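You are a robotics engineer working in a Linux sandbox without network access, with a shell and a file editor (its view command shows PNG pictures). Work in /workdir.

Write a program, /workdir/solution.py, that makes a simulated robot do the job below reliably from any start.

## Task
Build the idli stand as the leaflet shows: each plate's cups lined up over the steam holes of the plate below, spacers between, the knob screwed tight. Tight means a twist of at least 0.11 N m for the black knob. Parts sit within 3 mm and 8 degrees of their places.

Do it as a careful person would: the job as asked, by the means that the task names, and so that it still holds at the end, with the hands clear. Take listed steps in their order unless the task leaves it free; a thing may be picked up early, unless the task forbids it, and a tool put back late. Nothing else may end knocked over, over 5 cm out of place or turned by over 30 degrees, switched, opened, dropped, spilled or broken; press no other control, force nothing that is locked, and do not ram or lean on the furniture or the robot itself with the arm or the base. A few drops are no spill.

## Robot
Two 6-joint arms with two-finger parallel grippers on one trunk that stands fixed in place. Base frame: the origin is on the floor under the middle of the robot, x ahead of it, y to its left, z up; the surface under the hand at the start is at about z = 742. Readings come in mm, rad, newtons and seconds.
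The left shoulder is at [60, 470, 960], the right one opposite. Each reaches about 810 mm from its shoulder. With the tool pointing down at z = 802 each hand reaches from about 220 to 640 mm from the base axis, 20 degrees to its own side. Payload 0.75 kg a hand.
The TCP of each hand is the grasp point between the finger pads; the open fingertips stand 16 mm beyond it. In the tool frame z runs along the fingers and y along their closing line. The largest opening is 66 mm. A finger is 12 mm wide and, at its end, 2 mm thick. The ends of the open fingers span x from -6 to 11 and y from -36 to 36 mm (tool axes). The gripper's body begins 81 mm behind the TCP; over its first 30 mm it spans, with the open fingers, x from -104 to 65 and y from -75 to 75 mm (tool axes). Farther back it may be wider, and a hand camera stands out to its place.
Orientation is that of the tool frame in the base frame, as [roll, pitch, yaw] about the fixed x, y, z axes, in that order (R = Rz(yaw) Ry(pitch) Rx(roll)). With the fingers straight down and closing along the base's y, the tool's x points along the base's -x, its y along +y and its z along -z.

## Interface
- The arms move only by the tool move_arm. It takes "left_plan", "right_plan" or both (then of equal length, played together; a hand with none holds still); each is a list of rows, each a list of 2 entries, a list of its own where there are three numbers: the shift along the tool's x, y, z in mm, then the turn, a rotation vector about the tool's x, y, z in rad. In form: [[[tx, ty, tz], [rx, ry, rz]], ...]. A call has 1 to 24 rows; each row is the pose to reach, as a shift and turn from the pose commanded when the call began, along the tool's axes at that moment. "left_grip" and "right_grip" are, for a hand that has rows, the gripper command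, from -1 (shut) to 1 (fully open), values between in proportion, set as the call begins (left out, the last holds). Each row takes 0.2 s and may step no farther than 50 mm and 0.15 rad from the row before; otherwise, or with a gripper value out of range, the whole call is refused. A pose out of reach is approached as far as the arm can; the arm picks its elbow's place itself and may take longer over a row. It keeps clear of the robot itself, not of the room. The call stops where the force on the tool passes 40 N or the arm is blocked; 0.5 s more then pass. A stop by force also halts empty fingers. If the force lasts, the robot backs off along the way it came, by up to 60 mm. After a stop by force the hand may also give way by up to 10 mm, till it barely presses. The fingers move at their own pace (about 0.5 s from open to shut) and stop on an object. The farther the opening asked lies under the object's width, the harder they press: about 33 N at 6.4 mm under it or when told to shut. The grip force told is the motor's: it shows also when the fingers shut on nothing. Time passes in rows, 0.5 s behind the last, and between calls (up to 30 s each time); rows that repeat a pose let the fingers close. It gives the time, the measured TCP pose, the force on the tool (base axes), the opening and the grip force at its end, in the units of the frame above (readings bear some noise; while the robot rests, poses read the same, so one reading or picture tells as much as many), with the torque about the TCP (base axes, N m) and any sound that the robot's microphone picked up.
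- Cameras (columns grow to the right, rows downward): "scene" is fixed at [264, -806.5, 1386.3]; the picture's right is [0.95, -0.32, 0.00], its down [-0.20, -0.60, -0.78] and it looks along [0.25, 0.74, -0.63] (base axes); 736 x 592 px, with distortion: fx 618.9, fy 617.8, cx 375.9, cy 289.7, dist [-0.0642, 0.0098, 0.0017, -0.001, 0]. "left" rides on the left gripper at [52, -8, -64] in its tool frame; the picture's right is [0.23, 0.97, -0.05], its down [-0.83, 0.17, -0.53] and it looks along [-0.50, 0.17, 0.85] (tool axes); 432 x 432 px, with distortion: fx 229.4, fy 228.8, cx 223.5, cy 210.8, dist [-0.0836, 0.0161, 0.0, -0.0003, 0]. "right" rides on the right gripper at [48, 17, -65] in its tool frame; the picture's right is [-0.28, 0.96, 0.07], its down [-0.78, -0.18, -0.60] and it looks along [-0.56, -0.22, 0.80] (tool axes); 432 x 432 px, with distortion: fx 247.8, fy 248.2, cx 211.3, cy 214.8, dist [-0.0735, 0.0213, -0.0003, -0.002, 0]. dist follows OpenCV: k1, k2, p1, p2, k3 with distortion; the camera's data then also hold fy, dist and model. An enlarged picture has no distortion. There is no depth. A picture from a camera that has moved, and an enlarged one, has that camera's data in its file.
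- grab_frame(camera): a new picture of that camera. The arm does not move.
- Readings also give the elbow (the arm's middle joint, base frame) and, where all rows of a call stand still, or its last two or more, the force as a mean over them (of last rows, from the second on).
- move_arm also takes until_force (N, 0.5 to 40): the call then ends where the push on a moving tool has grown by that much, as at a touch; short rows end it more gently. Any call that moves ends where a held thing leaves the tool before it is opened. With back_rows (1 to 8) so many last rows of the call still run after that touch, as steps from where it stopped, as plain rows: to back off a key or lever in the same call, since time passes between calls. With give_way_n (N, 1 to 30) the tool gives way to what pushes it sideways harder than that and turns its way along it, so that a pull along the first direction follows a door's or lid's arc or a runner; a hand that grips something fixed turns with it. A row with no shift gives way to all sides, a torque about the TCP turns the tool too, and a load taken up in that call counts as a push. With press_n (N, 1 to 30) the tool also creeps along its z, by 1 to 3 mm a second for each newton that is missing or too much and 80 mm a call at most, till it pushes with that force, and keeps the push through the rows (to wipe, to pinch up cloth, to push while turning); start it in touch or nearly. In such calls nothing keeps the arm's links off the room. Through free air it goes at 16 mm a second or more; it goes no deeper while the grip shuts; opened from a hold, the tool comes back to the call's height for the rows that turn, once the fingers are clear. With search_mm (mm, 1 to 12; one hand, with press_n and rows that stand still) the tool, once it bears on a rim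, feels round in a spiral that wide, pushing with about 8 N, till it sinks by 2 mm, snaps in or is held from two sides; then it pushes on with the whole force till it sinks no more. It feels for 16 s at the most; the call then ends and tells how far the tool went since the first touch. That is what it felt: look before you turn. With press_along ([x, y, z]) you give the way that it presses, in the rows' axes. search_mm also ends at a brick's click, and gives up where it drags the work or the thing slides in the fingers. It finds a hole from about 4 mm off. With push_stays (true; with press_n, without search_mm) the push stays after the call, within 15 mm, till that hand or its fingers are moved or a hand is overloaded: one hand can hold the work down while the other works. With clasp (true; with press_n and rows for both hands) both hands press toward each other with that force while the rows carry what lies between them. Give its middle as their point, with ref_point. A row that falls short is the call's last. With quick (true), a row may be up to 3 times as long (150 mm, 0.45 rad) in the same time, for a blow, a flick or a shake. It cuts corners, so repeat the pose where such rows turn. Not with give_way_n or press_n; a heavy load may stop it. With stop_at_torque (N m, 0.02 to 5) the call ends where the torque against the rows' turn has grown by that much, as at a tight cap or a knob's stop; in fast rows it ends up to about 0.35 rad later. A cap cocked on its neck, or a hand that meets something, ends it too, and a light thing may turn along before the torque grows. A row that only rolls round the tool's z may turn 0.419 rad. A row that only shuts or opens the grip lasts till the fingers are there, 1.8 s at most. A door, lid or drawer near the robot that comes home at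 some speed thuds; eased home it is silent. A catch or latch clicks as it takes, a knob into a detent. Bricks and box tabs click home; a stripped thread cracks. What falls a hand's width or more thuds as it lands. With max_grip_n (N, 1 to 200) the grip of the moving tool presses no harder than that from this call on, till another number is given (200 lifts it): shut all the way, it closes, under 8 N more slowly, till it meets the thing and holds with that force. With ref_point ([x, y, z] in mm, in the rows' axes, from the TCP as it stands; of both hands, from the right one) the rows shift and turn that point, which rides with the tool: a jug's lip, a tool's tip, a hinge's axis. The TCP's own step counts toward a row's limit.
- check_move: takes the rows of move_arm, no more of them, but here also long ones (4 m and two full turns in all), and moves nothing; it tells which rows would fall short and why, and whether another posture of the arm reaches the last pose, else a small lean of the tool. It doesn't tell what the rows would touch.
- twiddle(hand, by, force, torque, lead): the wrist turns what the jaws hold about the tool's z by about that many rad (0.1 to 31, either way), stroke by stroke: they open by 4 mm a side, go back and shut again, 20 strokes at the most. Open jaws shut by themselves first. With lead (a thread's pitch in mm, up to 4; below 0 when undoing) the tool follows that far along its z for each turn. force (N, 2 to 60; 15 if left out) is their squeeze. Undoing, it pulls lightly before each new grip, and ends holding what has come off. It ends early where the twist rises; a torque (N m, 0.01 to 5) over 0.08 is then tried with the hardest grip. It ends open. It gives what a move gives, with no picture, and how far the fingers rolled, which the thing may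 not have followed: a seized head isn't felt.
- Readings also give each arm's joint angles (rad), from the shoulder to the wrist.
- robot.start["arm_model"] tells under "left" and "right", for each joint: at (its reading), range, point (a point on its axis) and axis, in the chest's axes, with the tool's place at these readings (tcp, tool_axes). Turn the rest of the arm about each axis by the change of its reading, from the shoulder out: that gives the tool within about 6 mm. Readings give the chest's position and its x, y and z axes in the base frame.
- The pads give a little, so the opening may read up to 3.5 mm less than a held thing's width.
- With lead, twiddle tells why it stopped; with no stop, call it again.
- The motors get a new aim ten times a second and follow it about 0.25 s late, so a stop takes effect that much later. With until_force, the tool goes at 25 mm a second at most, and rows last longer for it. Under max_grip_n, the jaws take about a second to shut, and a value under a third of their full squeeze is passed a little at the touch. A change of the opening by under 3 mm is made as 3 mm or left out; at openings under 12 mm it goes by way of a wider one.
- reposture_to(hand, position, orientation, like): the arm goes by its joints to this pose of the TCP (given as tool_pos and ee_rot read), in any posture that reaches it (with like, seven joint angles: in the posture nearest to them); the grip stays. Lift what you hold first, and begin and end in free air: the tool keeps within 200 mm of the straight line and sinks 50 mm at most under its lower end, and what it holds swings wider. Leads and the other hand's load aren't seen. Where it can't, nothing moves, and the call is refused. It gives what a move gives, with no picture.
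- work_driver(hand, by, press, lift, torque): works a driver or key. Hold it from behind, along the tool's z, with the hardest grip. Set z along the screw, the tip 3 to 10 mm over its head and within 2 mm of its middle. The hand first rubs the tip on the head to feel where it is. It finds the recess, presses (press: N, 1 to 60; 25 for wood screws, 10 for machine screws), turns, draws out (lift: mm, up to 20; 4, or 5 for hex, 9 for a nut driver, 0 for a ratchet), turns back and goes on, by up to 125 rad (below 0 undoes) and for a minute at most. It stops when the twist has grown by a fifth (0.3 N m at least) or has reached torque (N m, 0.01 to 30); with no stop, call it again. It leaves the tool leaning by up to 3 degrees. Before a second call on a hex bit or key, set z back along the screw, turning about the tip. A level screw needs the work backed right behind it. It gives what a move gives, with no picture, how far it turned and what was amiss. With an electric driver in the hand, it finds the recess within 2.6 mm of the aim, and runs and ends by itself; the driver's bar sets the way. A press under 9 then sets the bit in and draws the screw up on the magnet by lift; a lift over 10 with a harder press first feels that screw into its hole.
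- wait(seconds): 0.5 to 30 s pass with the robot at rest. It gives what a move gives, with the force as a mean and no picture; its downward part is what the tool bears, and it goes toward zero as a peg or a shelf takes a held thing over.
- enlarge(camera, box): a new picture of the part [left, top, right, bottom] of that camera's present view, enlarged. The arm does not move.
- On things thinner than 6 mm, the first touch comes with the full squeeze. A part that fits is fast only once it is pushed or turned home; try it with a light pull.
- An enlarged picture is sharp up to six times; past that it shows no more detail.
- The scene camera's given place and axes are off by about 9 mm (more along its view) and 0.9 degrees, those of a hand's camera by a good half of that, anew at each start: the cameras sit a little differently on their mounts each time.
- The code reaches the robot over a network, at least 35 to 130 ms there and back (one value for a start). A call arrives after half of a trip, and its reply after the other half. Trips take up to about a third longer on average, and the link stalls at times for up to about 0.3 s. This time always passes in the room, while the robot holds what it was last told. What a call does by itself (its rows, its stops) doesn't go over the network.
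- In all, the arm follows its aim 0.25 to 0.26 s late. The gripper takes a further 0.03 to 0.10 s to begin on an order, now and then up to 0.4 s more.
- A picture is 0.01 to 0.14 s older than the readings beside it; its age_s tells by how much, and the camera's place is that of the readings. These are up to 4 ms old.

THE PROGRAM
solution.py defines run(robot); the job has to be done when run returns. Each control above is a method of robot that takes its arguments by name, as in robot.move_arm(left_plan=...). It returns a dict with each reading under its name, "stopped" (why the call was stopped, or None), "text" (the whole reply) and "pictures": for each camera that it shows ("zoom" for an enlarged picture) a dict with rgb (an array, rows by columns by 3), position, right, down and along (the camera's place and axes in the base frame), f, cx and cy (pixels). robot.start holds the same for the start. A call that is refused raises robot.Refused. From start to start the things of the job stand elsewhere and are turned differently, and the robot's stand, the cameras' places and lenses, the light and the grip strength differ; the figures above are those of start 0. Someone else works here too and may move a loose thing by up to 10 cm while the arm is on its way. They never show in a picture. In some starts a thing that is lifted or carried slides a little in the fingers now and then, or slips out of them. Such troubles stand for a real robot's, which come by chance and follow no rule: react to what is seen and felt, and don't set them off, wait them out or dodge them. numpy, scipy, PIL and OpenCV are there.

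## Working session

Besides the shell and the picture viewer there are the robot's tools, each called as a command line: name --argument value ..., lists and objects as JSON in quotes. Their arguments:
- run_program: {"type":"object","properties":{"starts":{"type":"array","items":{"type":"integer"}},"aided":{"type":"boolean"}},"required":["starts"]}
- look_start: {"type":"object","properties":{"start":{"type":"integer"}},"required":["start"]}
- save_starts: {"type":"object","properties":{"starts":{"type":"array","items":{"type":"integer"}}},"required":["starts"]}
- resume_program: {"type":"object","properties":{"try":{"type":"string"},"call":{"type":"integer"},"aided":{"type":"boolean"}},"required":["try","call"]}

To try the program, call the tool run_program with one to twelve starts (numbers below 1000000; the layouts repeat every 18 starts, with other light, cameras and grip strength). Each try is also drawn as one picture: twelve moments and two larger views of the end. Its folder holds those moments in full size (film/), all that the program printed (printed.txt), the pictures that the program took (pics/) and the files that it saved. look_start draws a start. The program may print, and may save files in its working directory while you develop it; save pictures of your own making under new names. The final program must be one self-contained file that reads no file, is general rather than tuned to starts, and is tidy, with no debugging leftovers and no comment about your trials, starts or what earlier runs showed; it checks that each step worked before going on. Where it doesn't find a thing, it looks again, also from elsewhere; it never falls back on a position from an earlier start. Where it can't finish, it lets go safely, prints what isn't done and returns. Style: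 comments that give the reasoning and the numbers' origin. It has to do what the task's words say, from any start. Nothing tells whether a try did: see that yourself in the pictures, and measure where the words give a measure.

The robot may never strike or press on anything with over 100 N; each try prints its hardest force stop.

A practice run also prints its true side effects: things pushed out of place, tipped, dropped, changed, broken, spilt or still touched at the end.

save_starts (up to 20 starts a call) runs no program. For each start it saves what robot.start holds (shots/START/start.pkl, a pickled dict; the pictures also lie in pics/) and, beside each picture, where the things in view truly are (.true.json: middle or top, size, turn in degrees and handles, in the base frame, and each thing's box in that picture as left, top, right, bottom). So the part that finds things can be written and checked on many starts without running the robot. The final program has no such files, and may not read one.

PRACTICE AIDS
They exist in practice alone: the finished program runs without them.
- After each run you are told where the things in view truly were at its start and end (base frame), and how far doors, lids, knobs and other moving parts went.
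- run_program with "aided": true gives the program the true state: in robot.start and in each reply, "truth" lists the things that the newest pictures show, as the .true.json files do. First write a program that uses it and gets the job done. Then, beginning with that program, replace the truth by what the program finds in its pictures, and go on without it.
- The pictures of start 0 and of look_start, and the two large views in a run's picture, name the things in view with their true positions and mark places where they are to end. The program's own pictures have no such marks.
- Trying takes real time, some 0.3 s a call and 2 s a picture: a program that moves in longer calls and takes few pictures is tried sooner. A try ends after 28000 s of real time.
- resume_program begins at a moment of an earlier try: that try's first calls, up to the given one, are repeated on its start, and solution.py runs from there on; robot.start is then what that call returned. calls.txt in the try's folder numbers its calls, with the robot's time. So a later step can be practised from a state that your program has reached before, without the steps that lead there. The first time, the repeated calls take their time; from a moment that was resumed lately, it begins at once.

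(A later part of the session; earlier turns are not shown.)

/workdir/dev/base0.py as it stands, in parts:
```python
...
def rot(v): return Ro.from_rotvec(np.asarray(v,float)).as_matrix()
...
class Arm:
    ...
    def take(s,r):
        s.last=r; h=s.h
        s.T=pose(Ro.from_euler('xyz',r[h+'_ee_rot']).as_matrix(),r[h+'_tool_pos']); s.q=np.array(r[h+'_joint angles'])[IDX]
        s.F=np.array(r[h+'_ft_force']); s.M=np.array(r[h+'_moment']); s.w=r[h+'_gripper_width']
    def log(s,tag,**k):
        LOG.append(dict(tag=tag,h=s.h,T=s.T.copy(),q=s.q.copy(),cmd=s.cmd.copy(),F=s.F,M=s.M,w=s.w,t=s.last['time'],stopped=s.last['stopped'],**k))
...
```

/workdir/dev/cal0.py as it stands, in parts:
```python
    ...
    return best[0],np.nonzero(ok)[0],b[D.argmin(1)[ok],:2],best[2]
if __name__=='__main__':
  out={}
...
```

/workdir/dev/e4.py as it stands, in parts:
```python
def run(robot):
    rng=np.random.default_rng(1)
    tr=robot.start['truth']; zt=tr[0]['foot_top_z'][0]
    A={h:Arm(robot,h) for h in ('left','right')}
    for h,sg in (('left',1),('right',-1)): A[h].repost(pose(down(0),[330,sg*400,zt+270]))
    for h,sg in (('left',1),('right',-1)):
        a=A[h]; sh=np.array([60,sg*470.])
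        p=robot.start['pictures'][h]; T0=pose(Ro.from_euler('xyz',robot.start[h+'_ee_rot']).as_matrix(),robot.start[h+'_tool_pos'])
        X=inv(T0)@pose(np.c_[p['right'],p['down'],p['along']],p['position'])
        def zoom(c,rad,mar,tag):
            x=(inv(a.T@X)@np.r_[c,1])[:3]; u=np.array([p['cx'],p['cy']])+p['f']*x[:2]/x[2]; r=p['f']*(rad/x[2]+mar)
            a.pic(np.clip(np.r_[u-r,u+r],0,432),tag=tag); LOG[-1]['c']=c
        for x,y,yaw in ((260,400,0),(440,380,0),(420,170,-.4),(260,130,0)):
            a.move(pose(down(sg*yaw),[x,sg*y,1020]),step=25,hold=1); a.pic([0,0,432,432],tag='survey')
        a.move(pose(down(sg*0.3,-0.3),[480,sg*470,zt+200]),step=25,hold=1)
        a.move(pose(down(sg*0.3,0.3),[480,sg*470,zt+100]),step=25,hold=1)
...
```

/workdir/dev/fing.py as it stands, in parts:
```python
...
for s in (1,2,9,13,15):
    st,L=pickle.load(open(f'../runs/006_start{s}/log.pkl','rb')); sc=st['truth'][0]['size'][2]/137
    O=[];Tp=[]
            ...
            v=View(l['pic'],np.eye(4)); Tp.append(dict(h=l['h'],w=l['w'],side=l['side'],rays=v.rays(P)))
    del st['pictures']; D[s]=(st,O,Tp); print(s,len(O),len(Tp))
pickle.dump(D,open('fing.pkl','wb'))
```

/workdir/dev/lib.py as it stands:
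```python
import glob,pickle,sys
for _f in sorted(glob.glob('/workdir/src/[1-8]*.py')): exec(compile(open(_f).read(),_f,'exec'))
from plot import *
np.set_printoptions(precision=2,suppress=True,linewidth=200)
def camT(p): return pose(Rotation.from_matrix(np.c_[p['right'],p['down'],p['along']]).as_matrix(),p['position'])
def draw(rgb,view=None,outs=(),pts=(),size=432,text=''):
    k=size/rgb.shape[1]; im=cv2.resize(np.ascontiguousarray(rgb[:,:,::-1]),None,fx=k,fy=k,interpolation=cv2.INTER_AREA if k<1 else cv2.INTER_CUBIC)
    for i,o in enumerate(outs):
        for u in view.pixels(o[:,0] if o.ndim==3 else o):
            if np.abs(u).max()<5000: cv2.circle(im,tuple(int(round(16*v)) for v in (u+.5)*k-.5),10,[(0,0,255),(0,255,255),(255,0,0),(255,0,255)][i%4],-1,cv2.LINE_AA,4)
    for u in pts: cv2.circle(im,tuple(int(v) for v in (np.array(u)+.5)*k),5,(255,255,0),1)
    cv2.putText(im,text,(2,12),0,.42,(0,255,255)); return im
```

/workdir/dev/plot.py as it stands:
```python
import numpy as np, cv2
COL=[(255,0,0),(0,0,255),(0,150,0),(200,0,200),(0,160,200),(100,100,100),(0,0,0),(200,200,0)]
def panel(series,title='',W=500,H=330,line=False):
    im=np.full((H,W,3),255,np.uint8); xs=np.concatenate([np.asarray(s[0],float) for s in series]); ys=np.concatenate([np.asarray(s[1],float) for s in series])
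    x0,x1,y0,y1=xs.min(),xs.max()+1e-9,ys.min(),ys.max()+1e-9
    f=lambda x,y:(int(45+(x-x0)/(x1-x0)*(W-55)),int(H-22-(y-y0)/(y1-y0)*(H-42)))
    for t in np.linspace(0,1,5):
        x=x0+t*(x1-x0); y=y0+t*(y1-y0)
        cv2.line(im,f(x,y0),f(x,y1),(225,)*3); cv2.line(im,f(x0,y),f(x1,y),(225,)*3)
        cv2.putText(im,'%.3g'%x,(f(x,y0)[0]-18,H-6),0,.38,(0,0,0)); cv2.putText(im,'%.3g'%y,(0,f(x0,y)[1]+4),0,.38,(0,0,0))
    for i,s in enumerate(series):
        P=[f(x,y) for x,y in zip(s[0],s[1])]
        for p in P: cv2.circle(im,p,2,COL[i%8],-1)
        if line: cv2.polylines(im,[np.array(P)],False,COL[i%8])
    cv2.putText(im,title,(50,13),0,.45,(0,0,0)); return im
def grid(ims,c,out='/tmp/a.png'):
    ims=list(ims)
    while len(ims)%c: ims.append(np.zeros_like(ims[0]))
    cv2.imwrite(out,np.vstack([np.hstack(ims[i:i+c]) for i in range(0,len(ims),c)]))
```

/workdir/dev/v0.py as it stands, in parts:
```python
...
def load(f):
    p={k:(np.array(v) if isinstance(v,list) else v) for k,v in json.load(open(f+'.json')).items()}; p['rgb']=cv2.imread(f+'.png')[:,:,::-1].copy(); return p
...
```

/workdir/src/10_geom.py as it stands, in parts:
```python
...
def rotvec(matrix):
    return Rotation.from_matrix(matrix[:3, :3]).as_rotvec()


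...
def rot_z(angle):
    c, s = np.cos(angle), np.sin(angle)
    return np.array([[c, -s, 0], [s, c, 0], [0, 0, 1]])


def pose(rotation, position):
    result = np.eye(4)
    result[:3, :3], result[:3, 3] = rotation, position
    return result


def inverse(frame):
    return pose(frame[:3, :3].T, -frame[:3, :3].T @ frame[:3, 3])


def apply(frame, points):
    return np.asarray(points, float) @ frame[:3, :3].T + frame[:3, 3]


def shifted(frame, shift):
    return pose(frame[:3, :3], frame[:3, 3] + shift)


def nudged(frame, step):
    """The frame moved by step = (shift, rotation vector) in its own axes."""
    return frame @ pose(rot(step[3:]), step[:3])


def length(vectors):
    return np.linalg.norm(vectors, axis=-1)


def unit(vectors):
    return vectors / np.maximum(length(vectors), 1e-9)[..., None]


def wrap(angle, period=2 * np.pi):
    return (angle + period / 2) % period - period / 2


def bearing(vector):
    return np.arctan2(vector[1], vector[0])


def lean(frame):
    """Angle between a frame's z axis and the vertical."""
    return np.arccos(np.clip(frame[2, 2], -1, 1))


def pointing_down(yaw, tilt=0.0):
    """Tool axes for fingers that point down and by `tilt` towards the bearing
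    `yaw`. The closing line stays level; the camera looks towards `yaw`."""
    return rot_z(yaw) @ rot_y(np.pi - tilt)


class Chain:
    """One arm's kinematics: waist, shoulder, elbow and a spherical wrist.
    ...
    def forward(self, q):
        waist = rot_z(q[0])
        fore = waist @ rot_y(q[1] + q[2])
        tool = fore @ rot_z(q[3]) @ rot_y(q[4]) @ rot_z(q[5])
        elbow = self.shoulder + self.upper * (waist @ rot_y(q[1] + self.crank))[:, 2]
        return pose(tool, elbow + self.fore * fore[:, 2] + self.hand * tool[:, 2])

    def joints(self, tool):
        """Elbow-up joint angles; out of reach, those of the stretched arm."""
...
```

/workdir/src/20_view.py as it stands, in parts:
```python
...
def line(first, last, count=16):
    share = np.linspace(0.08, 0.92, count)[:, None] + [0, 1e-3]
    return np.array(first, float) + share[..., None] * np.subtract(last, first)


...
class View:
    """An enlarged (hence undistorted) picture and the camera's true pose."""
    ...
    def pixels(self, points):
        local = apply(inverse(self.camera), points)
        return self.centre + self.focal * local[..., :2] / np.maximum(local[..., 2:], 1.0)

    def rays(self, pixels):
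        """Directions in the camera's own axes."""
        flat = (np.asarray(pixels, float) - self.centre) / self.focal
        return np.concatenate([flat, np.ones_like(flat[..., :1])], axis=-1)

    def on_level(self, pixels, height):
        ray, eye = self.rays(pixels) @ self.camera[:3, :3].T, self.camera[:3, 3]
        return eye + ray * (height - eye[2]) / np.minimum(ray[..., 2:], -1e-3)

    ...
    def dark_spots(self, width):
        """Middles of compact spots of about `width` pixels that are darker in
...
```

```bash
cd /workdir/src && cat > 30_parts.py <<'EOF'

# ------------------------------------------------------------------- parts
# Proportions measured in enlarged pictures, for a plate 148 mm across. A set
# is some percent larger or smaller as a whole; the survey measures by how much.

PLATE_RADIUS, CUP_DEPTH, HUB_RADIUS, HUB_HEIGHT = 74.0, 11.0, 8.0, 10.0
SPACER_RADIUS, SPACER_HEIGHT = 9.0, 16.0
KNOB_RADIUS, KNOB_HEIGHT = 15.0, 27.0
FOOT_RADIUS, COLLAR_TOP, ROD_RADIUS, ROD_TOP = 54.0, 22.0, 3.0, 137.0

# A plate's frame lies on top of its sheet, x towards a group of steam holes.
# Nine steam holes, and last the mouth of the hub's bore.
HOLES = np.array([rot_z(np.radians(group + angle)) @ [radius, 0, 0] for group in (0, 120, 240)
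                  for radius, angle in ((40, 0), (56, 9), (56, -9))] + [HUB_HEIGHT * UP])

# The middle of a fingertip's end edge, in the tool's frame, fingers shut.
TIP = np.array([3.7, 0.0, 15.8])


def fingertip_outline(side):
    """The end edge of a finger and the two edges that run back from it."""
    near, far = np.array([4.7, 0, 0]), np.array([-4.7, 0, 0])
    outer = near + [0, 1.4 * side, 0]
    return np.vstack([line(near, far), line(outer, outer + [4.4, 8 * side, -20]),
                      line(far, far + [-4.2, 1.2 * side, -12])])


def match_holes(view, spots, guess, scale, tolerance):
    """Fits the hole pattern to dark spots, from a guess that is good to
    `tolerance` mm. Returns the plate's pose and the number of holes matched."""
    per_mm, model = view.per_mm(guess[:3, 3]), HOLES * scale
    for allowed in (tolerance * per_mm, max(per_mm, 1.5), max(0.3 * per_mm, 0.8)):
        gaps = length(view.pixels(apply(guess, model))[:, None] - spots)
        hit = gaps.min(axis=1, initial=np.inf) < allowed
        if hit.sum() < 5:
            return guess, 0
        seen = spots[gaps.argmin(axis=1)[hit]]
        step = least_squares(
            lambda x: np.r_[(view.pixels(apply(nudged(guess, x), model[hit])) - seen).ravel(),
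                            x[:3] / 100, x[3:]],
            np.zeros(6), loss="soft_l1", f_scale=0.3, x_scale=[1, 1, 1, .02, .02, .02]).x
        guess = nudged(guess, step)
    return guess, hit.sum()


def find_plate(view, near, scale, within):
    """The pose of a plate whose middle is about `within` mm of `near`, or None.
    Any three spots that form the 17.6 mm triangle of a hole group propose one."""
    spots = view.dark_spots(4.8 * view.per_mm(near))
    flat = view.on_level(spots, near[2])
    close = length(flat - near) < within + PLATE_RADIUS
    spots, flat = spots[close], flat[close]
    paired = np.abs(length(flat[:, None] - flat) / (17.6 * scale) - 1) < 0.3
    best, most = None, 5
    for first in range(len(flat)):
        for others in itertools.combinations(np.flatnonzero(paired[first]), 2):
            outward = unit(flat[list(others)].mean(axis=0) - flat[first])
            middle = flat[first] - 40 * scale * outward
            if not paired[others] or length(middle - near) > within + 10:
                continue
            found, count = match_holes(view, spots, pose(rot_z(bearing(outward)), middle), scale, 8)
            if count > most and lean(found) < 0.5:
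                best, most = found, count
            if most >= 9:
                return best
    return best

EOF
cat > 40_arm.py <<'EOF'

# -------------------------------------------------------------------- arms

FULL_OPENING = 66.0
PICTURE_SIDE = 432


class Trouble(Exception):
    """A step did not work; the hands let go and the table is looked over anew."""


def camera_pose(picture):
    axes = np.column_stack([picture["right"], picture["down"], picture["along"]])
    return pose(Rotation.from_matrix(axes).as_matrix(), picture["position"])


class Arm:
    """One arm and its camera, in true poses. The readings are off mainly by
    the joints' zero errors, which `Survey` measures and stores here."""

    def __init__(self, robot, hand):
        self.robot, self.hand = robot, hand
        self.side = 1 if hand == "left" else -1
        self.chain = Chain(robot.start, hand)
        self.zero_errors, self.base_error = np.zeros(6), np.zeros(3)
        self.lens = robot.start["pictures"][hand]
        self.read(robot.start)
        self.given_mount = inverse(self.reading) @ camera_pose(self.lens)
        self.mount = self.given_mount
        self.command = self.reading

    def read(self, reply):
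        self.reading = pose(Rotation.from_euler("xyz", reply[self.hand + "_ee_rot"]).as_matrix(),
                            reply[self.hand + "_tool_pos"])
        self.opening = reply[self.hand + "_gripper_width"]
        return reply

    def true_pose(self, reading):
        return shifted(self.chain.forward(self.chain.joints(reading) + self.zero_errors),
                       self.base_error)

    def joints_for(self, tool):
        return self.chain.joints(shifted(tool, -self.base_error)) - self.zero_errors

    def slack(self, tool):
        return self.chain.slack(self.joints_for(tool))

    @property
    def tool(self):
        return self.true_pose(self.reading)

    @property
    def camera(self):
        return self.tool @ self.mount

    def outward(self, point):
        return bearing(point[:2] - self.chain.shoulder[:2])

    def send(self, commands, opening=None, **options):
        """Plays commanded poses, 24 rows to a call."""
        if opening is not None:
            options[self.hand + "_grip"] = float(np.clip(2 * opening / FULL_OPENING - 1, -1, 1))
        for first in range(0, len(commands), 24):
            batch = commands[first:first + 24]
            steps = [inverse(self.command) @ command for command in batch]
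            options[self.hand + "_plan"] = [[s[:3, 3].tolist(), rotvec(s).tolist()] for s in steps]
            reply = self.read(self.robot.move_arm(**options))
            self.command = batch[-1]
            if reply["stopped"]:
                self.command = self.reading
                raise Trouble(f"the {self.hand} arm was stopped: {reply['stopped']}")
        return reply

    def reposture(self, tool):
        """Goes to a pose in free air, after which the command is known exactly."""
        self.command = self.chain.forward(self.joints_for(tool))
        mirror = np.array([-self.side, 1, 1, -self.side, 1, -self.side])
        self.read(self.robot.reposture_to(
            hand=self.hand, position=self.command[:3, 3].tolist(),
            orientation=Rotation.from_matrix(self.command[:3, :3]).as_euler("xyz").tolist(),
            like=np.insert(mirror * self.joints_for(tool), 2, 0).tolist()))

    def path(self, start, end, pace):
        """Rows along a straight line, `pace` mm each. The turn about the
        vertical goes the way that the joints allow and keeps a load level."""
        first, last = self.chain.joints(start), self.chain.joints(end)
        rough = (last - first) @ [1, 0, 0, 0, 0, -1]
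        yaw = rough + wrap(bearing(end[:, 1]) - bearing(start[:, 1]) - rough)
        rest = rotvec(start[:3, :3].T @ rot_z(-yaw) @ end[:3, :3])
        shift = end[:3, 3] - start[:3, 3]
        rows = int(max(length(shift) / pace, (abs(yaw) + length(rest)) / 0.1)) + 1
        return [pose(rot_z(t * yaw) @ start[:3, :3] @ rot(t * rest), start[:3, 3] + t * shift)
                for t in np.arange(1, rows + 1) / rows]

    def go(self, *goals, pace=25.0, opening=None):
        """Moves through true poses, open loop: the hand ends 2 to 25 mm low."""
        rows = [self.command]
        for goal in goals:
            rows += self.path(rows[-1], self.chain.forward(self.joints_for(goal)), pace)
        self.send(rows[1:] + rows[-1:], opening)

    def step(self, shift, pace=4.0):
        self.send(self.path(self.command, shifted(self.command, shift), pace))

    def settle(self, goal, point=TIP, across=0.6, upright=1.5, rounds=20):
        """Trims the command until `point` of the tool is where `goal` has it,
        to within `across` mm sideways and `upright` mm in height."""
        for _ in range(rounds):
            tool = self.tool
            gap = apply(goal, point) - apply(tool, point)
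            turn = rotvec(goal[:3, :3] @ tool[:3, :3].T)
            if length(gap[:2]) < across and abs(gap[2]) < upright and length(turn) < 0.03:
                return True
            turned = rot(0.6 * turn * (length(turn) > 0.015)) @ self.command[:3, :3]
            target = apply(self.command, point) + 0.8 * gap
            self.send(self.path(self.command, pose(turned, target - turned @ point), 4.0))
        return False

    def grip(self, opening, **options):
        self.send([self.command] * 4, opening, **options)

    def look(self, point=None, radius=0.0):
        """The whole picture, or the part within `radius` mm of a point."""
        box = np.array([0, 0, PICTURE_SIDE, PICTURE_SIDE])
        if point is not None:
            local = apply(inverse(self.camera), point)
            flat = local[:2] / max(local[2], 1.0)
            k1, k2 = self.lens.get("dist", (0, 0))[:2]
            spread = min(flat @ flat, 2.0)
            middle = self.lens["f"] * flat * (1 + k1 * spread + k2 * spread**2) \
                + [self.lens["cx"], self.lens["cy"]]
            # Enlarging is sharp up to six times, which is 36 px each way.
            half = np.clip(self.lens["f"] * radius * length(local) / max(local[2], 1.0)**2,
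                           36, PICTURE_SIDE / 2)
            middle = np.clip(middle, half, PICTURE_SIDE - half)
            box = np.rint(np.r_[middle - half, middle + half]).astype(int)
        picture = self.robot.enlarge(camera=self.hand, box=box.tolist())["pictures"]["zoom"]
        return View(picture, self.camera)

    def viewpoint(self, target, yaw, tilt, distance):
        """The tool pose that shows `target` a little above the fingertips."""
        axes = pointing_down(yaw, tilt)
        sight = apply(self.mount, distance * unit(np.array([0, -0.25, 1])))
        return pose(axes, target - axes @ sight)


class Survey:
    """Self-calibration. Plates seen from many postures, and the fingertips,
    give each arm's joint zero errors and camera mount, the set's size and the
    table's height, all to some tenths of a millimetre."""

    # Doubt about an arm's six joint zeros, its camera's place and axes (the
    # robot's data sheet) and its base.
    ARM_DOUBT = np.r_[[0.05] * 6, [7.0] * 3, [0.02] * 3, [1.0] * 3]

    def __init__(self, arms):
        self.arms = arms
        self.scale, self.table = 0.96, 742.0
        self.plates, self.sightings, self.tips = [], [], []

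    def add_fingertips(self, arm):
        for side in (-1, 1):
            tip = TIP + [0, side * arm.opening / 2, 0]
            view = arm.look(apply(arm.tool, tip), 22)
            # Fitted in the camera's axes: it may move across the picture only.
            frame = pose(view.camera[:3, :3], apply(arm.tool, tip))
            frame, agreement = view.fit(fingertip_outline(side) @ arm.mount[:3, :3], frame,
                                        [10, 10, 0, 0, 0, 0.02], 15)
            if agreement > 0.6:
                self.tips.append((arm, tip, view.rays(view.pixels(frame[:3, 3]))))

    def add_plate(self, arm, view, plate, number):
        if number == len(self.plates):
            self.plates.append([plate[0, 3], plate[1, 3], bearing(plate[:, 0])])
        seen = inverse(view.camera) @ plate
        seen[:3, 3] /= self.scale
        self.sightings.append((arm, arm.chain.joints(arm.reading), seen, number))

    def _adopt(self, x):
        for arm, part in zip(self.arms, x[:30].reshape(2, 15)):
            arm.zero_errors, arm.base_error = part[:6], part[12:]
            arm.mount = nudged(arm.given_mount, part[6:12])
        self.scale, self.table = x[30:32]
        self.plates = list(x[32:].reshape(-1, 3))

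    def _misfits(self):
        """In units of the scatter: 0.25 mm and 0.002 rad for a sighting."""
        rows = []
        for arm, q, seen, number in self.sightings:
            x, y, yaw = self.plates[number]
            plate = arm.chain.forward(q + arm.zero_errors) @ arm.mount \
                @ pose(seen[:3, :3], seen[:3, 3] * self.scale)
            place = plate[:3, 3] + arm.base_error - [x, y, self.table + CUP_DEPTH * self.scale]
            rows += [place / 0.25,
                     np.r_[plate[:2, 2], wrap(bearing(plate[:, 0]) - yaw, 2 * np.pi / 3)] / 0.002]
        for arm, tip, ray in self.tips:
            local = apply(inverse(arm.mount), tip)
            rows.append((local - ray * local[2]) / 0.2)
        return np.array(rows)

    def solve(self):
        """Returns each sighting's misfit; stray ones get little weight."""
        count = 3 * len(self.plates)
        doubt = np.r_[self.ARM_DOUBT, self.ARM_DOUBT, 0.05, 15.0, [100, 100, 1] * len(self.plates)]
        expected = np.r_[np.zeros(30), 0.96, 742.0, np.reshape(self.plates, count)]
        x, weight = expected, 1.0

        def misfit(x):
            self._adopt(x)
            return np.r_[(weight * self._misfits()).ravel(), (x - expected) / doubt]

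        for limit in (20, 5, 3, 3):
            x = least_squares(misfit, x, x_scale=doubt, max_nfev=5, ftol=1e-3).x
            self._adopt(x)
            sizes = length(self._misfits())
            weight = 1 / np.sqrt(1 + (sizes[:, None] / limit)**2)
        return sizes[:2 * len(self.sightings):2]

EOF
cd ../dev && cat > geo.py <<'EOF'
from lib import *
import time
class Fake:
    def __init__(s,st): s.start=st
def setup(s):
    st,L=pickle.load(open(f'../runs/006_start{s}/log.pkl','rb'))
    R=Fake(st); A={h:Arm(R,h) for h in ('left','right')}; S=Survey(list(A.values())); keys=[]
    for i,l in enumerate(L):
        a=A[l['h']]; a.reading=l['T']; a.opening=l['w']
        if l['tag']=='cal':
            v=View(l['pic'],a.camera); P=find_plate(v,l['c'],S.scale,40)
            if tuple(l['c']) not in keys: keys.append(tuple(l['c']))
            if P is None: print('miss')
            else: S.add_plate(a,v,P,keys.index(tuple(l['c'])))
        if l['tag']=='fingers' and l['w']>60:
            it=iter(L[i+1:]); a.look=lambda *k:View(next(it)['pic'],a.camera); S.add_fingertips(a)
    t=time.time(); r=S.solve(); tr=st['truth']
    print(s,len(S.tips),f't {time.time()-t:.1f} max {r.max():.1f} scale {S.scale:.3f} true',np.round([tr[0]['size'][2]/137,tr[0]['size'][0]/108,tr[1]['size'][0]/148],3).tolist(),f'table {S.table-tr[0]["foot_top_z"][0]:.1f}',length(S._misfits()[-4:]),[a.base_error for a in A.values()],(np.array(S.plates)[:,:2]-np.array(keys)[:,:2]).mean(0))
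    return st,L,A,S
if __name__=='__main__':
  V=[]
  for s in (1,2,9,13,15):
    st,L,A,S=setup(s)
    for l in L:
        if l['tag'] in ('foot','knob','spacer','survey'):
            a=A[l['h']]; a.reading=l['T']; V.append(dict(s=s,tag=l['tag'],pic=l['pic'],cam=a.camera,c=l.get('c'),scale=S.scale,table=S.table,tool=a.tool,w=l['w'],truth=st['truth']))
  pickle.dump(V,open('views.pkl','wb'))
EOF
python3 geo.py
```

```text
1 4 t 0.5 max 2.5 scale 1.002 true [1.0, 1.0, 1.0] table -0.9 [0.33 0.57 1.73 1.52] [array([-0.  , -0.  ,  0.43]), array([-0.  ,  0.  , -0.45])] [ 6.6  -0.99]
2 4 t 0.6 max 11.4 scale 0.977 true [0.978, 0.972, 0.98] table -0.1 [0.66 0.9  1.12 1.03] [array([ 0.  ,  0.  , -0.23]), array([-0.  , -0.  ,  0.25])] [ 0.37 -5.09]
9 4 t 0.4 max 2.1 scale 0.993 true [0.985, 0.991, 0.993] table 0.7 [0.58 0.63 0.27 0.35] [array([ 0.  ,  0.  , -0.28]), array([-0.  , -0.  ,  0.31])] [-2.52 -4.93]
13 4 t 0.5 max 3.6 scale 0.972 true [0.964, 0.972, 0.966] table 1.0 [1.1  1.41 0.82 1.21] [array([-0.  , -0.  , -0.59]), array([0. , 0. , 0.6])] [-5.74 -0.12]
15 4 t 0.5 max 3.9 scale 0.943 true [0.934, 0.935, 0.939] table -1.0 [0.3  0.57 2.57 2.34] [array([-0.  ,  0.  ,  0.19]), array([ 0.  , -0.  , -0.21])] [-2.89  2.06]
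```

```bash
cd /workdir && ls -la . src dev runs && cat src/10_geom.py
```

```text
.:
total 44
drwxr-xr-x  8 agent agent 4096 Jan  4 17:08 .
drwxr-xr-x 22 root  root  4096 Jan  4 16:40 ..
drwxr-xr-x  2 agent agent 4096 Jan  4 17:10 dev
drwxr-xr-x  2 agent agent 4096 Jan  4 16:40 pics
drwxr-xr-x 14 agent agent 4096 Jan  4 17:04 runs
drwxr-xr-x 20 agent agent 4096 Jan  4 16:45 shots
-rw-r--r--  1 agent agent 5772 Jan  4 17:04 solution.py
drwxr-xr-x  2 agent agent 4096 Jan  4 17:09 src
drwxr-xr-x  3 agent agent 4096 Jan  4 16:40 start0

dev:
total 59696
drwxr-xr-x 2 agent agent     4096 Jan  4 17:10 .
drwxr-xr-x 8 agent agent     4096 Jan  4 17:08 ..
-rw-r--r-- 1 agent agent     3354 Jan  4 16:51 base0.py
-rw-r--r-- 1 agent agent   391314 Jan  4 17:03 cal.pkl
-rw-r--r-- 1 agent agent     2028 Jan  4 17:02 cal0.py
-rw-r--r-- 1 agent agent     3148 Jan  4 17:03 cal1.py
-rw-r--r-- 1 agent agent     1469 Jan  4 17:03 cal2.py
-rw-r--r-- 1 agent agent     1494 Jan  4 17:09 cal3.py
-rw-r--r-- 1 agent agent      532 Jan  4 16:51 e1.py
-rw-r--r-- 1 agent agent      820 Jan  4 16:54 e2.py
-rw-r--r-- 1 agent agent     1652 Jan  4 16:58 e3.py
-rw-r--r-- 1 agent agent     2418 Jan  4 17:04 e4.py
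-rw-r--r-- 1 agent agent   100571 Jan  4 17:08 fing.pkl
-rw-r--r-- 1 agent agent     1304 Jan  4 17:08 fing.py
-rw-r--r-- 1 agent agent     1731 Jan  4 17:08 fing2.py
-rw-r--r-- 1 agent agent     1538 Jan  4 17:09 geo.py
-rw-r--r-- 1 agent agent      927 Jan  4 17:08 lib.py
-rw-r--r-- 1 agent agent      620 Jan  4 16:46 mont.py
-rw-r--r-- 1 agent agent     1198 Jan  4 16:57 plot.py
-rw-r--r-- 1 agent agent     2115 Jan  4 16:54 v0.py
-rw-r--r-- 1 agent agent 60556035 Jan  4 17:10 views.pkl

runs:
total 56
drwxr-xr-x 14 agent agent 4096 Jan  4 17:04 .
drwxr-xr-x  8 agent agent 4096 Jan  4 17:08 ..
drwxr-xr-x  4 agent agent 4096 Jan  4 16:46 002_start0
drwxr-xr-x  4 agent agent 4096 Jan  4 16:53 003_start0
drwxr-xr-x  4 agent agent 4096 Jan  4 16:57 004_start0
drwxr-xr-x  4 agent agent 4096 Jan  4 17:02 005_start0
drwxr-xr-x  4 agent agent 4096 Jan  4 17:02 005_start14
drwxr-xr-x  4 agent agent 4096 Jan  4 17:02 005_start7
drwxr-xr-x  4 agent agent 4096 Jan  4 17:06 006_start0
drwxr-xr-x  4 agent agent 4096 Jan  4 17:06 006_start1
drwxr-xr-x  4 agent agent 4096 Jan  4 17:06 006_start13
drwxr-xr-x  4 agent agent 4096 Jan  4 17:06 006_start15
drwxr-xr-x  4 agent agent 4096 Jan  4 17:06 006_start2
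drwxr-xr-x  4 agent agent 4096 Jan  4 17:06 006_start9

src:
total 44
drwxr-xr-x 2 agent agent  4096 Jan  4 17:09 .
drwxr-xr-x 8 agent agent  4096 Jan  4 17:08 ..
-rw-r--r-- 1 agent agent  4170 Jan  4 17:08 10_geom.py
-rw-r--r-- 1 agent agent  8459 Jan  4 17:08 20_view.py
-rw-r--r-- 1 agent agent  3271 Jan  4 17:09 30_parts.py
-rw-r--r-- 1 agent agent 10022 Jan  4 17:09 40_arm.py
import itertools

import cv2
import numpy as np
from scipy import ndimage
from scipy.optimize import least_squares
from scipy.spatial.transform import Rotation

# ---------------------------------------------------------------- geometry
# Poses are 4 x 4 matrices in the base frame; lengths are mm, angles rad.

UP = np.array([0.0, 0.0, 1.0])


def rot(vector):
    return Rotation.from_rotvec(np.asarray(vector, float)).as_matrix()


def rotvec(matrix):
    return Rotation.from_matrix(matrix[:3, :3]).as_rotvec()


def rot_y(angle):
    c, s = np.cos(angle), np.sin(angle)
    return np.array([[c, 0, s], [0, 1, 0], [-s, 0, c]])


def rot_z(angle):
    c, s = np.cos(angle), np.sin(angle)
    return np.array([[c, -s, 0], [s, c, 0], [0, 0, 1]])


def pose(rotation, position):
    result = np.eye(4)
    result[:3, :3], result[:3, 3] = rotation, position
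    return result


def inverse(frame):
    return pose(frame[:3, :3].T, -frame[:3, :3].T @ frame[:3, 3])


def apply(frame, points):
    return np.asarray(points, float) @ frame[:3, :3].T + frame[:3, 3]


def shifted(frame, shift):
    return pose(frame[:3, :3], frame[:3, 3] + shift)


def nudged(frame, step):
    """The frame moved by step = (shift, rotation vector) in its own axes."""
    return frame @ pose(rot(step[3:]), step[:3])


def length(vectors):
    return np.linalg.norm(vectors, axis=-1)


def unit(vectors):
    return vectors / np.maximum(length(vectors), 1e-9)[..., None]


def wrap(angle, period=2 * np.pi):
    return (angle + period / 2) % period - period / 2


def bearing(vector):
    return np.arctan2(vector[1], vector[0])


def lean(frame):
    """Angle between a frame's z axis and the vertical."""
    return np.arccos(np.clip(frame[2, 2], -1, 1))


def pointing_down(yaw, tilt=0.0):
    """Tool axes for fingers that point down and by `tilt` towards the bearing
    `yaw`. The closing line stays level; the camera looks towards `yaw`."""
    return rot_z(yaw) @ rot_y(np.pi - tilt)


class Chain:
    """One arm's kinematics: waist, shoulder, elbow and a spherical wrist.
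    Lengths and joint ranges come from the robot's arm model."""

    def __init__(self, start, hand):
        model = start["arm_model"][hand]
        shoulder, elbow, wrist = np.array(model["point"])[[1, 3, 5]]
        self.shoulder = shoulder + start["chest position"]
        self.upper = length(elbow - shoulder)
        self.fore = length(wrist - elbow)
        self.hand = length(model["tcp"] - wrist)
        # The upper arm is cranked: it leans more than its joint angle says.
        self.crank = np.arccos((elbow - shoulder)[2] / self.upper) - model["at"][1]
        self.ranges = np.array(model["range"])[[0, 1, 3, 4, 5, 6]]

    def forward(self, q):
        waist = rot_z(q[0])
        fore = waist @ rot_y(q[1] + q[2])
        tool = fore @ rot_z(q[3]) @ rot_y(q[4]) @ rot_z(q[5])
        elbow = self.shoulder + self.upper * (waist @ rot_y(q[1] + self.crank))[:, 2]
        return pose(tool, elbow + self.fore * fore[:, 2] + self.hand * tool[:, 2])

    def joints(self, tool):
        """Elbow-up joint angles; out of reach, those of the stretched arm."""
        wrist = tool[:3, 3] - self.hand * tool[:3, 2] - self.shoulder
        cosine = (wrist @ wrist - self.upper**2 - self.fore**2) / (2 * self.upper * self.fore)
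        bend = np.arccos(np.clip(cosine, -1, 1))
        upper = np.arctan2(length(wrist[:2]), wrist[2]) - np.arctan2(
            self.fore * np.sin(bend), self.upper + self.fore * np.cos(bend))
        waist = bearing(wrist)
        rest = (rot_z(waist) @ rot_y(upper + bend)).T @ tool[:3, :3]
        return np.array([waist, upper - self.crank, bend + self.crank,
                         np.arctan2(rest[1, 2], rest[0, 2]),
                         np.arccos(np.clip(rest[2, 2], -1, 1)),
                         np.arctan2(rest[2, 1], -rest[2, 0])])

    def slack(self, q):
        """How far (rad) the joints are from their ends and from the singular
        postures, a straight elbow and a straight wrist."""
        ends = min((q - self.ranges[:, 0]).min(), (self.ranges[:, 1] - q).min())
        return min(ends - 0.1, q[2] - self.crank - 0.35, q[4] - 0.25)
```

```bash
cd /workdir && cat src/20_view.py src/30_parts.py
```

```text
# ------------------------------------------------------------------ vision

def ring(radius, height, count=48, centre=(0, 0), span=(0, 2 * np.pi)):
    """Outline of a level circle or arc. An outline is an array of short
    strokes: rows of (a point, a second point a little along the edge)."""
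    angle = np.linspace(*span, count, endpoint=False)[:, None] + [0, 1e-3]
    radius = radius(angle) if callable(radius) else radius
    return np.stack([centre[0] + radius * np.cos(angle), centre[1] + radius * np.sin(angle),
                     np.full(angle.shape, float(height))], axis=-1)


def line(first, last, count=16):
    share = np.linspace(0.08, 0.92, count)[:, None] + [0, 1e-3]
    return np.array(first, float) + share[..., None] * np.subtract(last, first)


def flanks(radius, low, high, towards, count=16):
    """The two silhouette lines of an upright cylinder seen from a bearing."""
    side = radius * np.array([-np.sin(towards), np.cos(towards), 0])
    return np.vstack([line(sign * side + low * UP, sign * side + high * UP, count)
                      for sign in (-1, 1)])


class View:
    """An enlarged (hence undistorted) picture and the camera's true pose."""

    def __init__(self, picture, camera):
        self.camera = camera
        self.focal = picture["f"]
        self.centre = np.array([picture["cx"], picture["cy"]])
        self.size = np.array(picture["rgb"].shape[1::-1])
        # Logarithms make contrasts independent of exposure and colour cast;
        # the 12 grey levels added keep the grain in black areas small.
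        self.log = np.log(cv2.GaussianBlur(picture["rgb"].astype(np.float32), (0, 0), 0.9) + 12)
        self.light = self.log.mean(axis=2)
        self.redness = cv2.GaussianBlur(self.log[..., 0] - self.log[..., 1], (0, 0), 0.8)
        self._tensor = None

    def pixels(self, points):
        local = apply(inverse(self.camera), points)
        return self.centre + self.focal * local[..., :2] / np.maximum(local[..., 2:], 1.0)

    def rays(self, pixels):
        """Directions in the camera's own axes."""
        flat = (np.asarray(pixels, float) - self.centre) / self.focal
        return np.concatenate([flat, np.ones_like(flat[..., :1])], axis=-1)

    def on_level(self, pixels, height):
        ray, eye = self.rays(pixels) @ self.camera[:3, :3].T, self.camera[:3, 3]
        return eye + ray * (height - eye[2]) / np.minimum(ray[..., 2:], -1e-3)

    def per_mm(self, point):
        return self.focal / max(apply(inverse(self.camera), point)[2], 1.0)

    def shows(self, pixels, border=3):
        return ((pixels > border) & (pixels < self.size - 1 - border)).all(axis=-1)

    @staticmethod
    def sample(image, pixels):
        return ndimage.map_coordinates(image, [pixels[..., 1], pixels[..., 0]], order=1,
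                                       mode="nearest")

    def edge_tensor(self):
        """Edge energy and its direction as (cos, sin) of the doubled angle.
        Steel mirrors its surroundings, so an edge's sign is of no use, and
        some edges show in colour only."""
        if self._tensor is None:
            parts = np.zeros((3,) + self.light.shape, np.float32)
            for image in (self.light, 1.5 * self.redness):
                down, right = np.gradient(image)
                parts += [right**2 + down**2, right**2 - down**2, 2 * right * down]
            self._tensor = parts, 6 * np.median(parts[0]) + 1e-5
        return self._tensor

    def strokes(self, outline):
        """Pixels and unit normals of an outline given in the base frame."""
        ends = self.pixels(outline)
        along = unit(ends[:, 1] - ends[:, 0])
        return ends[:, 0], np.column_stack([-along[:, 1], along[:, 0]])

    def agreement(self, outline, shifts=np.zeros((1, 2))):
        """For each shift in the picture, how well an outline lies on edges of
        its own direction: 1 if all of it does, about 0 by chance."""
        (energy, cos2, sin2), grain = self.edge_tensor()
        pixels, normal = self.strokes(outline)
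        spots = np.rint(pixels + shifts[:, None]).astype(int)
        x, y = np.moveaxis(np.clip(spots, 0, self.size - 1), -1, 0)
        nx, ny = normal.T
        match = (cos2[y, x] * (nx**2 - ny**2) + sin2[y, x] * 2 * nx * ny) / (energy[y, x] + grain)
        return (match * self.shows(spots)).mean(axis=1)

    def best_shift(self, outline, reach):
        steps = np.arange(-reach, reach + 0.1, max(1.5, reach / 40))
        shifts = np.stack(np.meshgrid(steps, steps), axis=-1).reshape(-1, 2)
        shifts = shifts[length(shifts) <= reach + 1.1]
        return shifts[self.agreement(outline, shifts).argmax()]

    def nearest_edges(self, outline, reach):
        """For each stroke the edge pixel across it, its normal and a weight."""
        (energy, cos2, sin2), grain = self.edge_tensor()
        pixels, normal = self.strokes(outline)
        steps = np.linspace(-reach, reach, 25)
        spots = pixels[:, None] + steps[:, None] * normal[:, None]
        nx, ny = normal.T[:, :, None]
        across = np.maximum(self.sample(cos2, spots) * (nx**2 - ny**2)
                            + self.sample(sin2, spots) * 2 * nx * ny, 0)
        across = ndimage.gaussian_filter1d(across, 0.6 / (steps[1] - steps[0]), axis=1)
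        peak = np.zeros(across.shape, bool)
        peak[:, 1:-1] = (across[:, 1:-1] > across[:, :-2]) & (across[:, 1:-1] >= across[:, 2:])
        best = (peak * np.sqrt(across) * np.exp(-(steps / reach)**2)).argmax(axis=1)
        rows = np.arange(len(best))
        strength = across[rows, best] * peak[rows, best] * self.shows(pixels)
        return spots[rows, best], normal, strength / (strength + grain)

    def fit(self, outline, frame, spread, reach):
        """Moves `frame`, in which `outline` is given, until the outline lies on
        the picture's edges. `spread` is the doubt about each of the frame's six
        freedoms (0 holds one fixed), `reach` how many mm to search. Returns the
        new frame and its agreement."""
        spread = np.asarray(spread, float)
        basis = np.diag(spread)[:, spread > 0]

        def drawn(x):
            return self.pixels(apply(nudged(frame, basis @ x), outline[:, 0]))

        x = np.zeros(basis.shape[1])
        start = apply(frame, outline)
        goal = drawn(x) + self.best_shift(start, reach * self.per_mm(start[:, 0].mean(axis=0)))
        x = least_squares(lambda x: np.r_[(drawn(x) - goal).mean(axis=0), 0.3 * x], x).x
        for window in (5, 3, 2):
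            edge, normal, weight = self.nearest_edges(apply(nudged(frame, basis @ x), outline), window)

            def misfit(x):
                gap = ((drawn(x) - edge) * normal).sum(axis=1)
                return np.r_[weight * gap / np.sqrt(1 + (2.5 * gap / window)**2), x]

            x = least_squares(misfit, x, max_nfev=12).x
        frame = nudged(frame, basis @ x)
        return frame, self.agreement(apply(frame, outline))[0]

    def dark_spots(self, width):
        """Middles of compact spots of about `width` pixels that are darker in
        red than all round them: holes show black or the table's green."""
        red = self.log[..., 0]
        size = int(2.6 * width) | 1
        depth = cv2.morphologyEx(red, cv2.MORPH_BLACKHAT, np.ones((size, size), np.uint8))
        spots = []
        # Several thresholds, so that a hole still parts from a shadow near it.
        for level in (0.5, 0.33, 0.2):
            count, labels, stats, middles = cv2.connectedComponentsWithStats(
                (depth > level).astype(np.uint8))
            for index in range(1, count):
                x, y, w, h, area = stats[index]
                if not 0.08 * width**2 < area < 5 * width**2 or area < 4:
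                    continue
                if any(length(middles[index] - spot) < 0.7 * width for spot in spots):
                    continue
                rows, columns = np.nonzero(labels[y:y + h, x:x + w] == index)
                variances = np.linalg.eigvalsh(np.cov(columns, rows)) + 1 / 12
                # A full ellipse has the area 4 pi times its two deviations.
                if area > 0.85 * 4 * np.pi * np.sqrt(variances.prod()) \
                        and variances[1] < 16 * variances[0]:
                    weight = np.minimum(depth[rows + y, columns + x] - level, 0.15)
                    spots.append(np.array([x, y]) + weight @ np.c_[columns, rows] / weight.sum())
        return np.array(spots).reshape(-1, 2)


# ------------------------------------------------------------------- parts
# Proportions measured in enlarged pictures, for a plate 148 mm across. A set
# is some percent larger or smaller as a whole; the survey measures by how much.

PLATE_RADIUS, CUP_DEPTH, HUB_RADIUS, HUB_HEIGHT = 74.0, 11.0, 8.0, 10.0
SPACER_RADIUS, SPACER_HEIGHT = 9.0, 16.0
KNOB_RADIUS, KNOB_HEIGHT = 15.0, 27.0
FOOT_RADIUS, COLLAR_TOP, ROD_RADIUS, ROD_TOP = 54.0, 22.0, 3.0, 137.0

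# A plate's frame lies on top of its sheet, x towards a group of steam holes.
# Nine steam holes, and last the mouth of the hub's bore.
HOLES = np.array([rot_z(np.radians(group + angle)) @ [radius, 0, 0] for group in (0, 120, 240)
                  for radius, angle in ((40, 0), (56, 9), (56, -9))] + [HUB_HEIGHT * UP])

# The middle of a fingertip's end edge, in the tool's frame, fingers shut.
TIP = np.array([3.7, 0.0, 15.8])


def fingertip_outline(side):
    """The end edge of a finger and the two edges that run back from it."""
    near, far = np.array([4.7, 0, 0]), np.array([-4.7, 0, 0])
    outer = near + [0, 1.4 * side, 0]
    return np.vstack([line(near, far), line(outer, outer + [4.4, 8 * side, -20]),
                      line(far, far + [-4.2, 1.2 * side, -12])])


def match_holes(view, spots, guess, scale, tolerance):
    """Fits the hole pattern to dark spots, from a guess that is good to
    `tolerance` mm. Returns the plate's pose and the number of holes matched."""
    per_mm, model = view.per_mm(guess[:3, 3]), HOLES * scale
    for allowed in (tolerance * per_mm, max(per_mm, 1.5), max(0.3 * per_mm, 0.8)):
        gaps = length(view.pixels(apply(guess, model))[:, None] - spots)
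        hit = gaps.min(axis=1, initial=np.inf) < allowed
        if hit.sum() < 5:
            return guess, 0
        seen = spots[gaps.argmin(axis=1)[hit]]
        step = least_squares(
            lambda x: np.r_[(view.pixels(apply(nudged(guess, x), model[hit])) - seen).ravel(),
                            x[:3] / 100, x[3:]],
            np.zeros(6), loss="soft_l1", f_scale=0.3, x_scale=[1, 1, 1, .02, .02, .02]).x
        guess = nudged(guess, step)
    return guess, hit.sum()


def find_plate(view, near, scale, within):
    """The pose of a plate whose middle is about `within` mm of `near`, or None.
    Any three spots that form the 17.6 mm triangle of a hole group propose one."""
    spots = view.dark_spots(4.8 * view.per_mm(near))
    flat = view.on_level(spots, near[2])
    close = length(flat - near) < within + PLATE_RADIUS
    spots, flat = spots[close], flat[close]
    paired = np.abs(length(flat[:, None] - flat) / (17.6 * scale) - 1) < 0.3
    best, most = None, 5
    for first in range(len(flat)):
        for others in itertools.combinations(np.flatnonzero(paired[first]), 2):
            outward = unit(flat[list(others)].mean(axis=0) - flat[first])
            middle = flat[first] - 40 * scale * outward
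            if not paired[others] or length(middle - near) > within + 10:
                continue
            found, count = match_holes(view, spots, pose(rot_z(bearing(outward)), middle), scale, 8)
            if count > most and lean(found) < 0.5:
                best, most = found, count
            if most >= 9:
                return best
    return best
```

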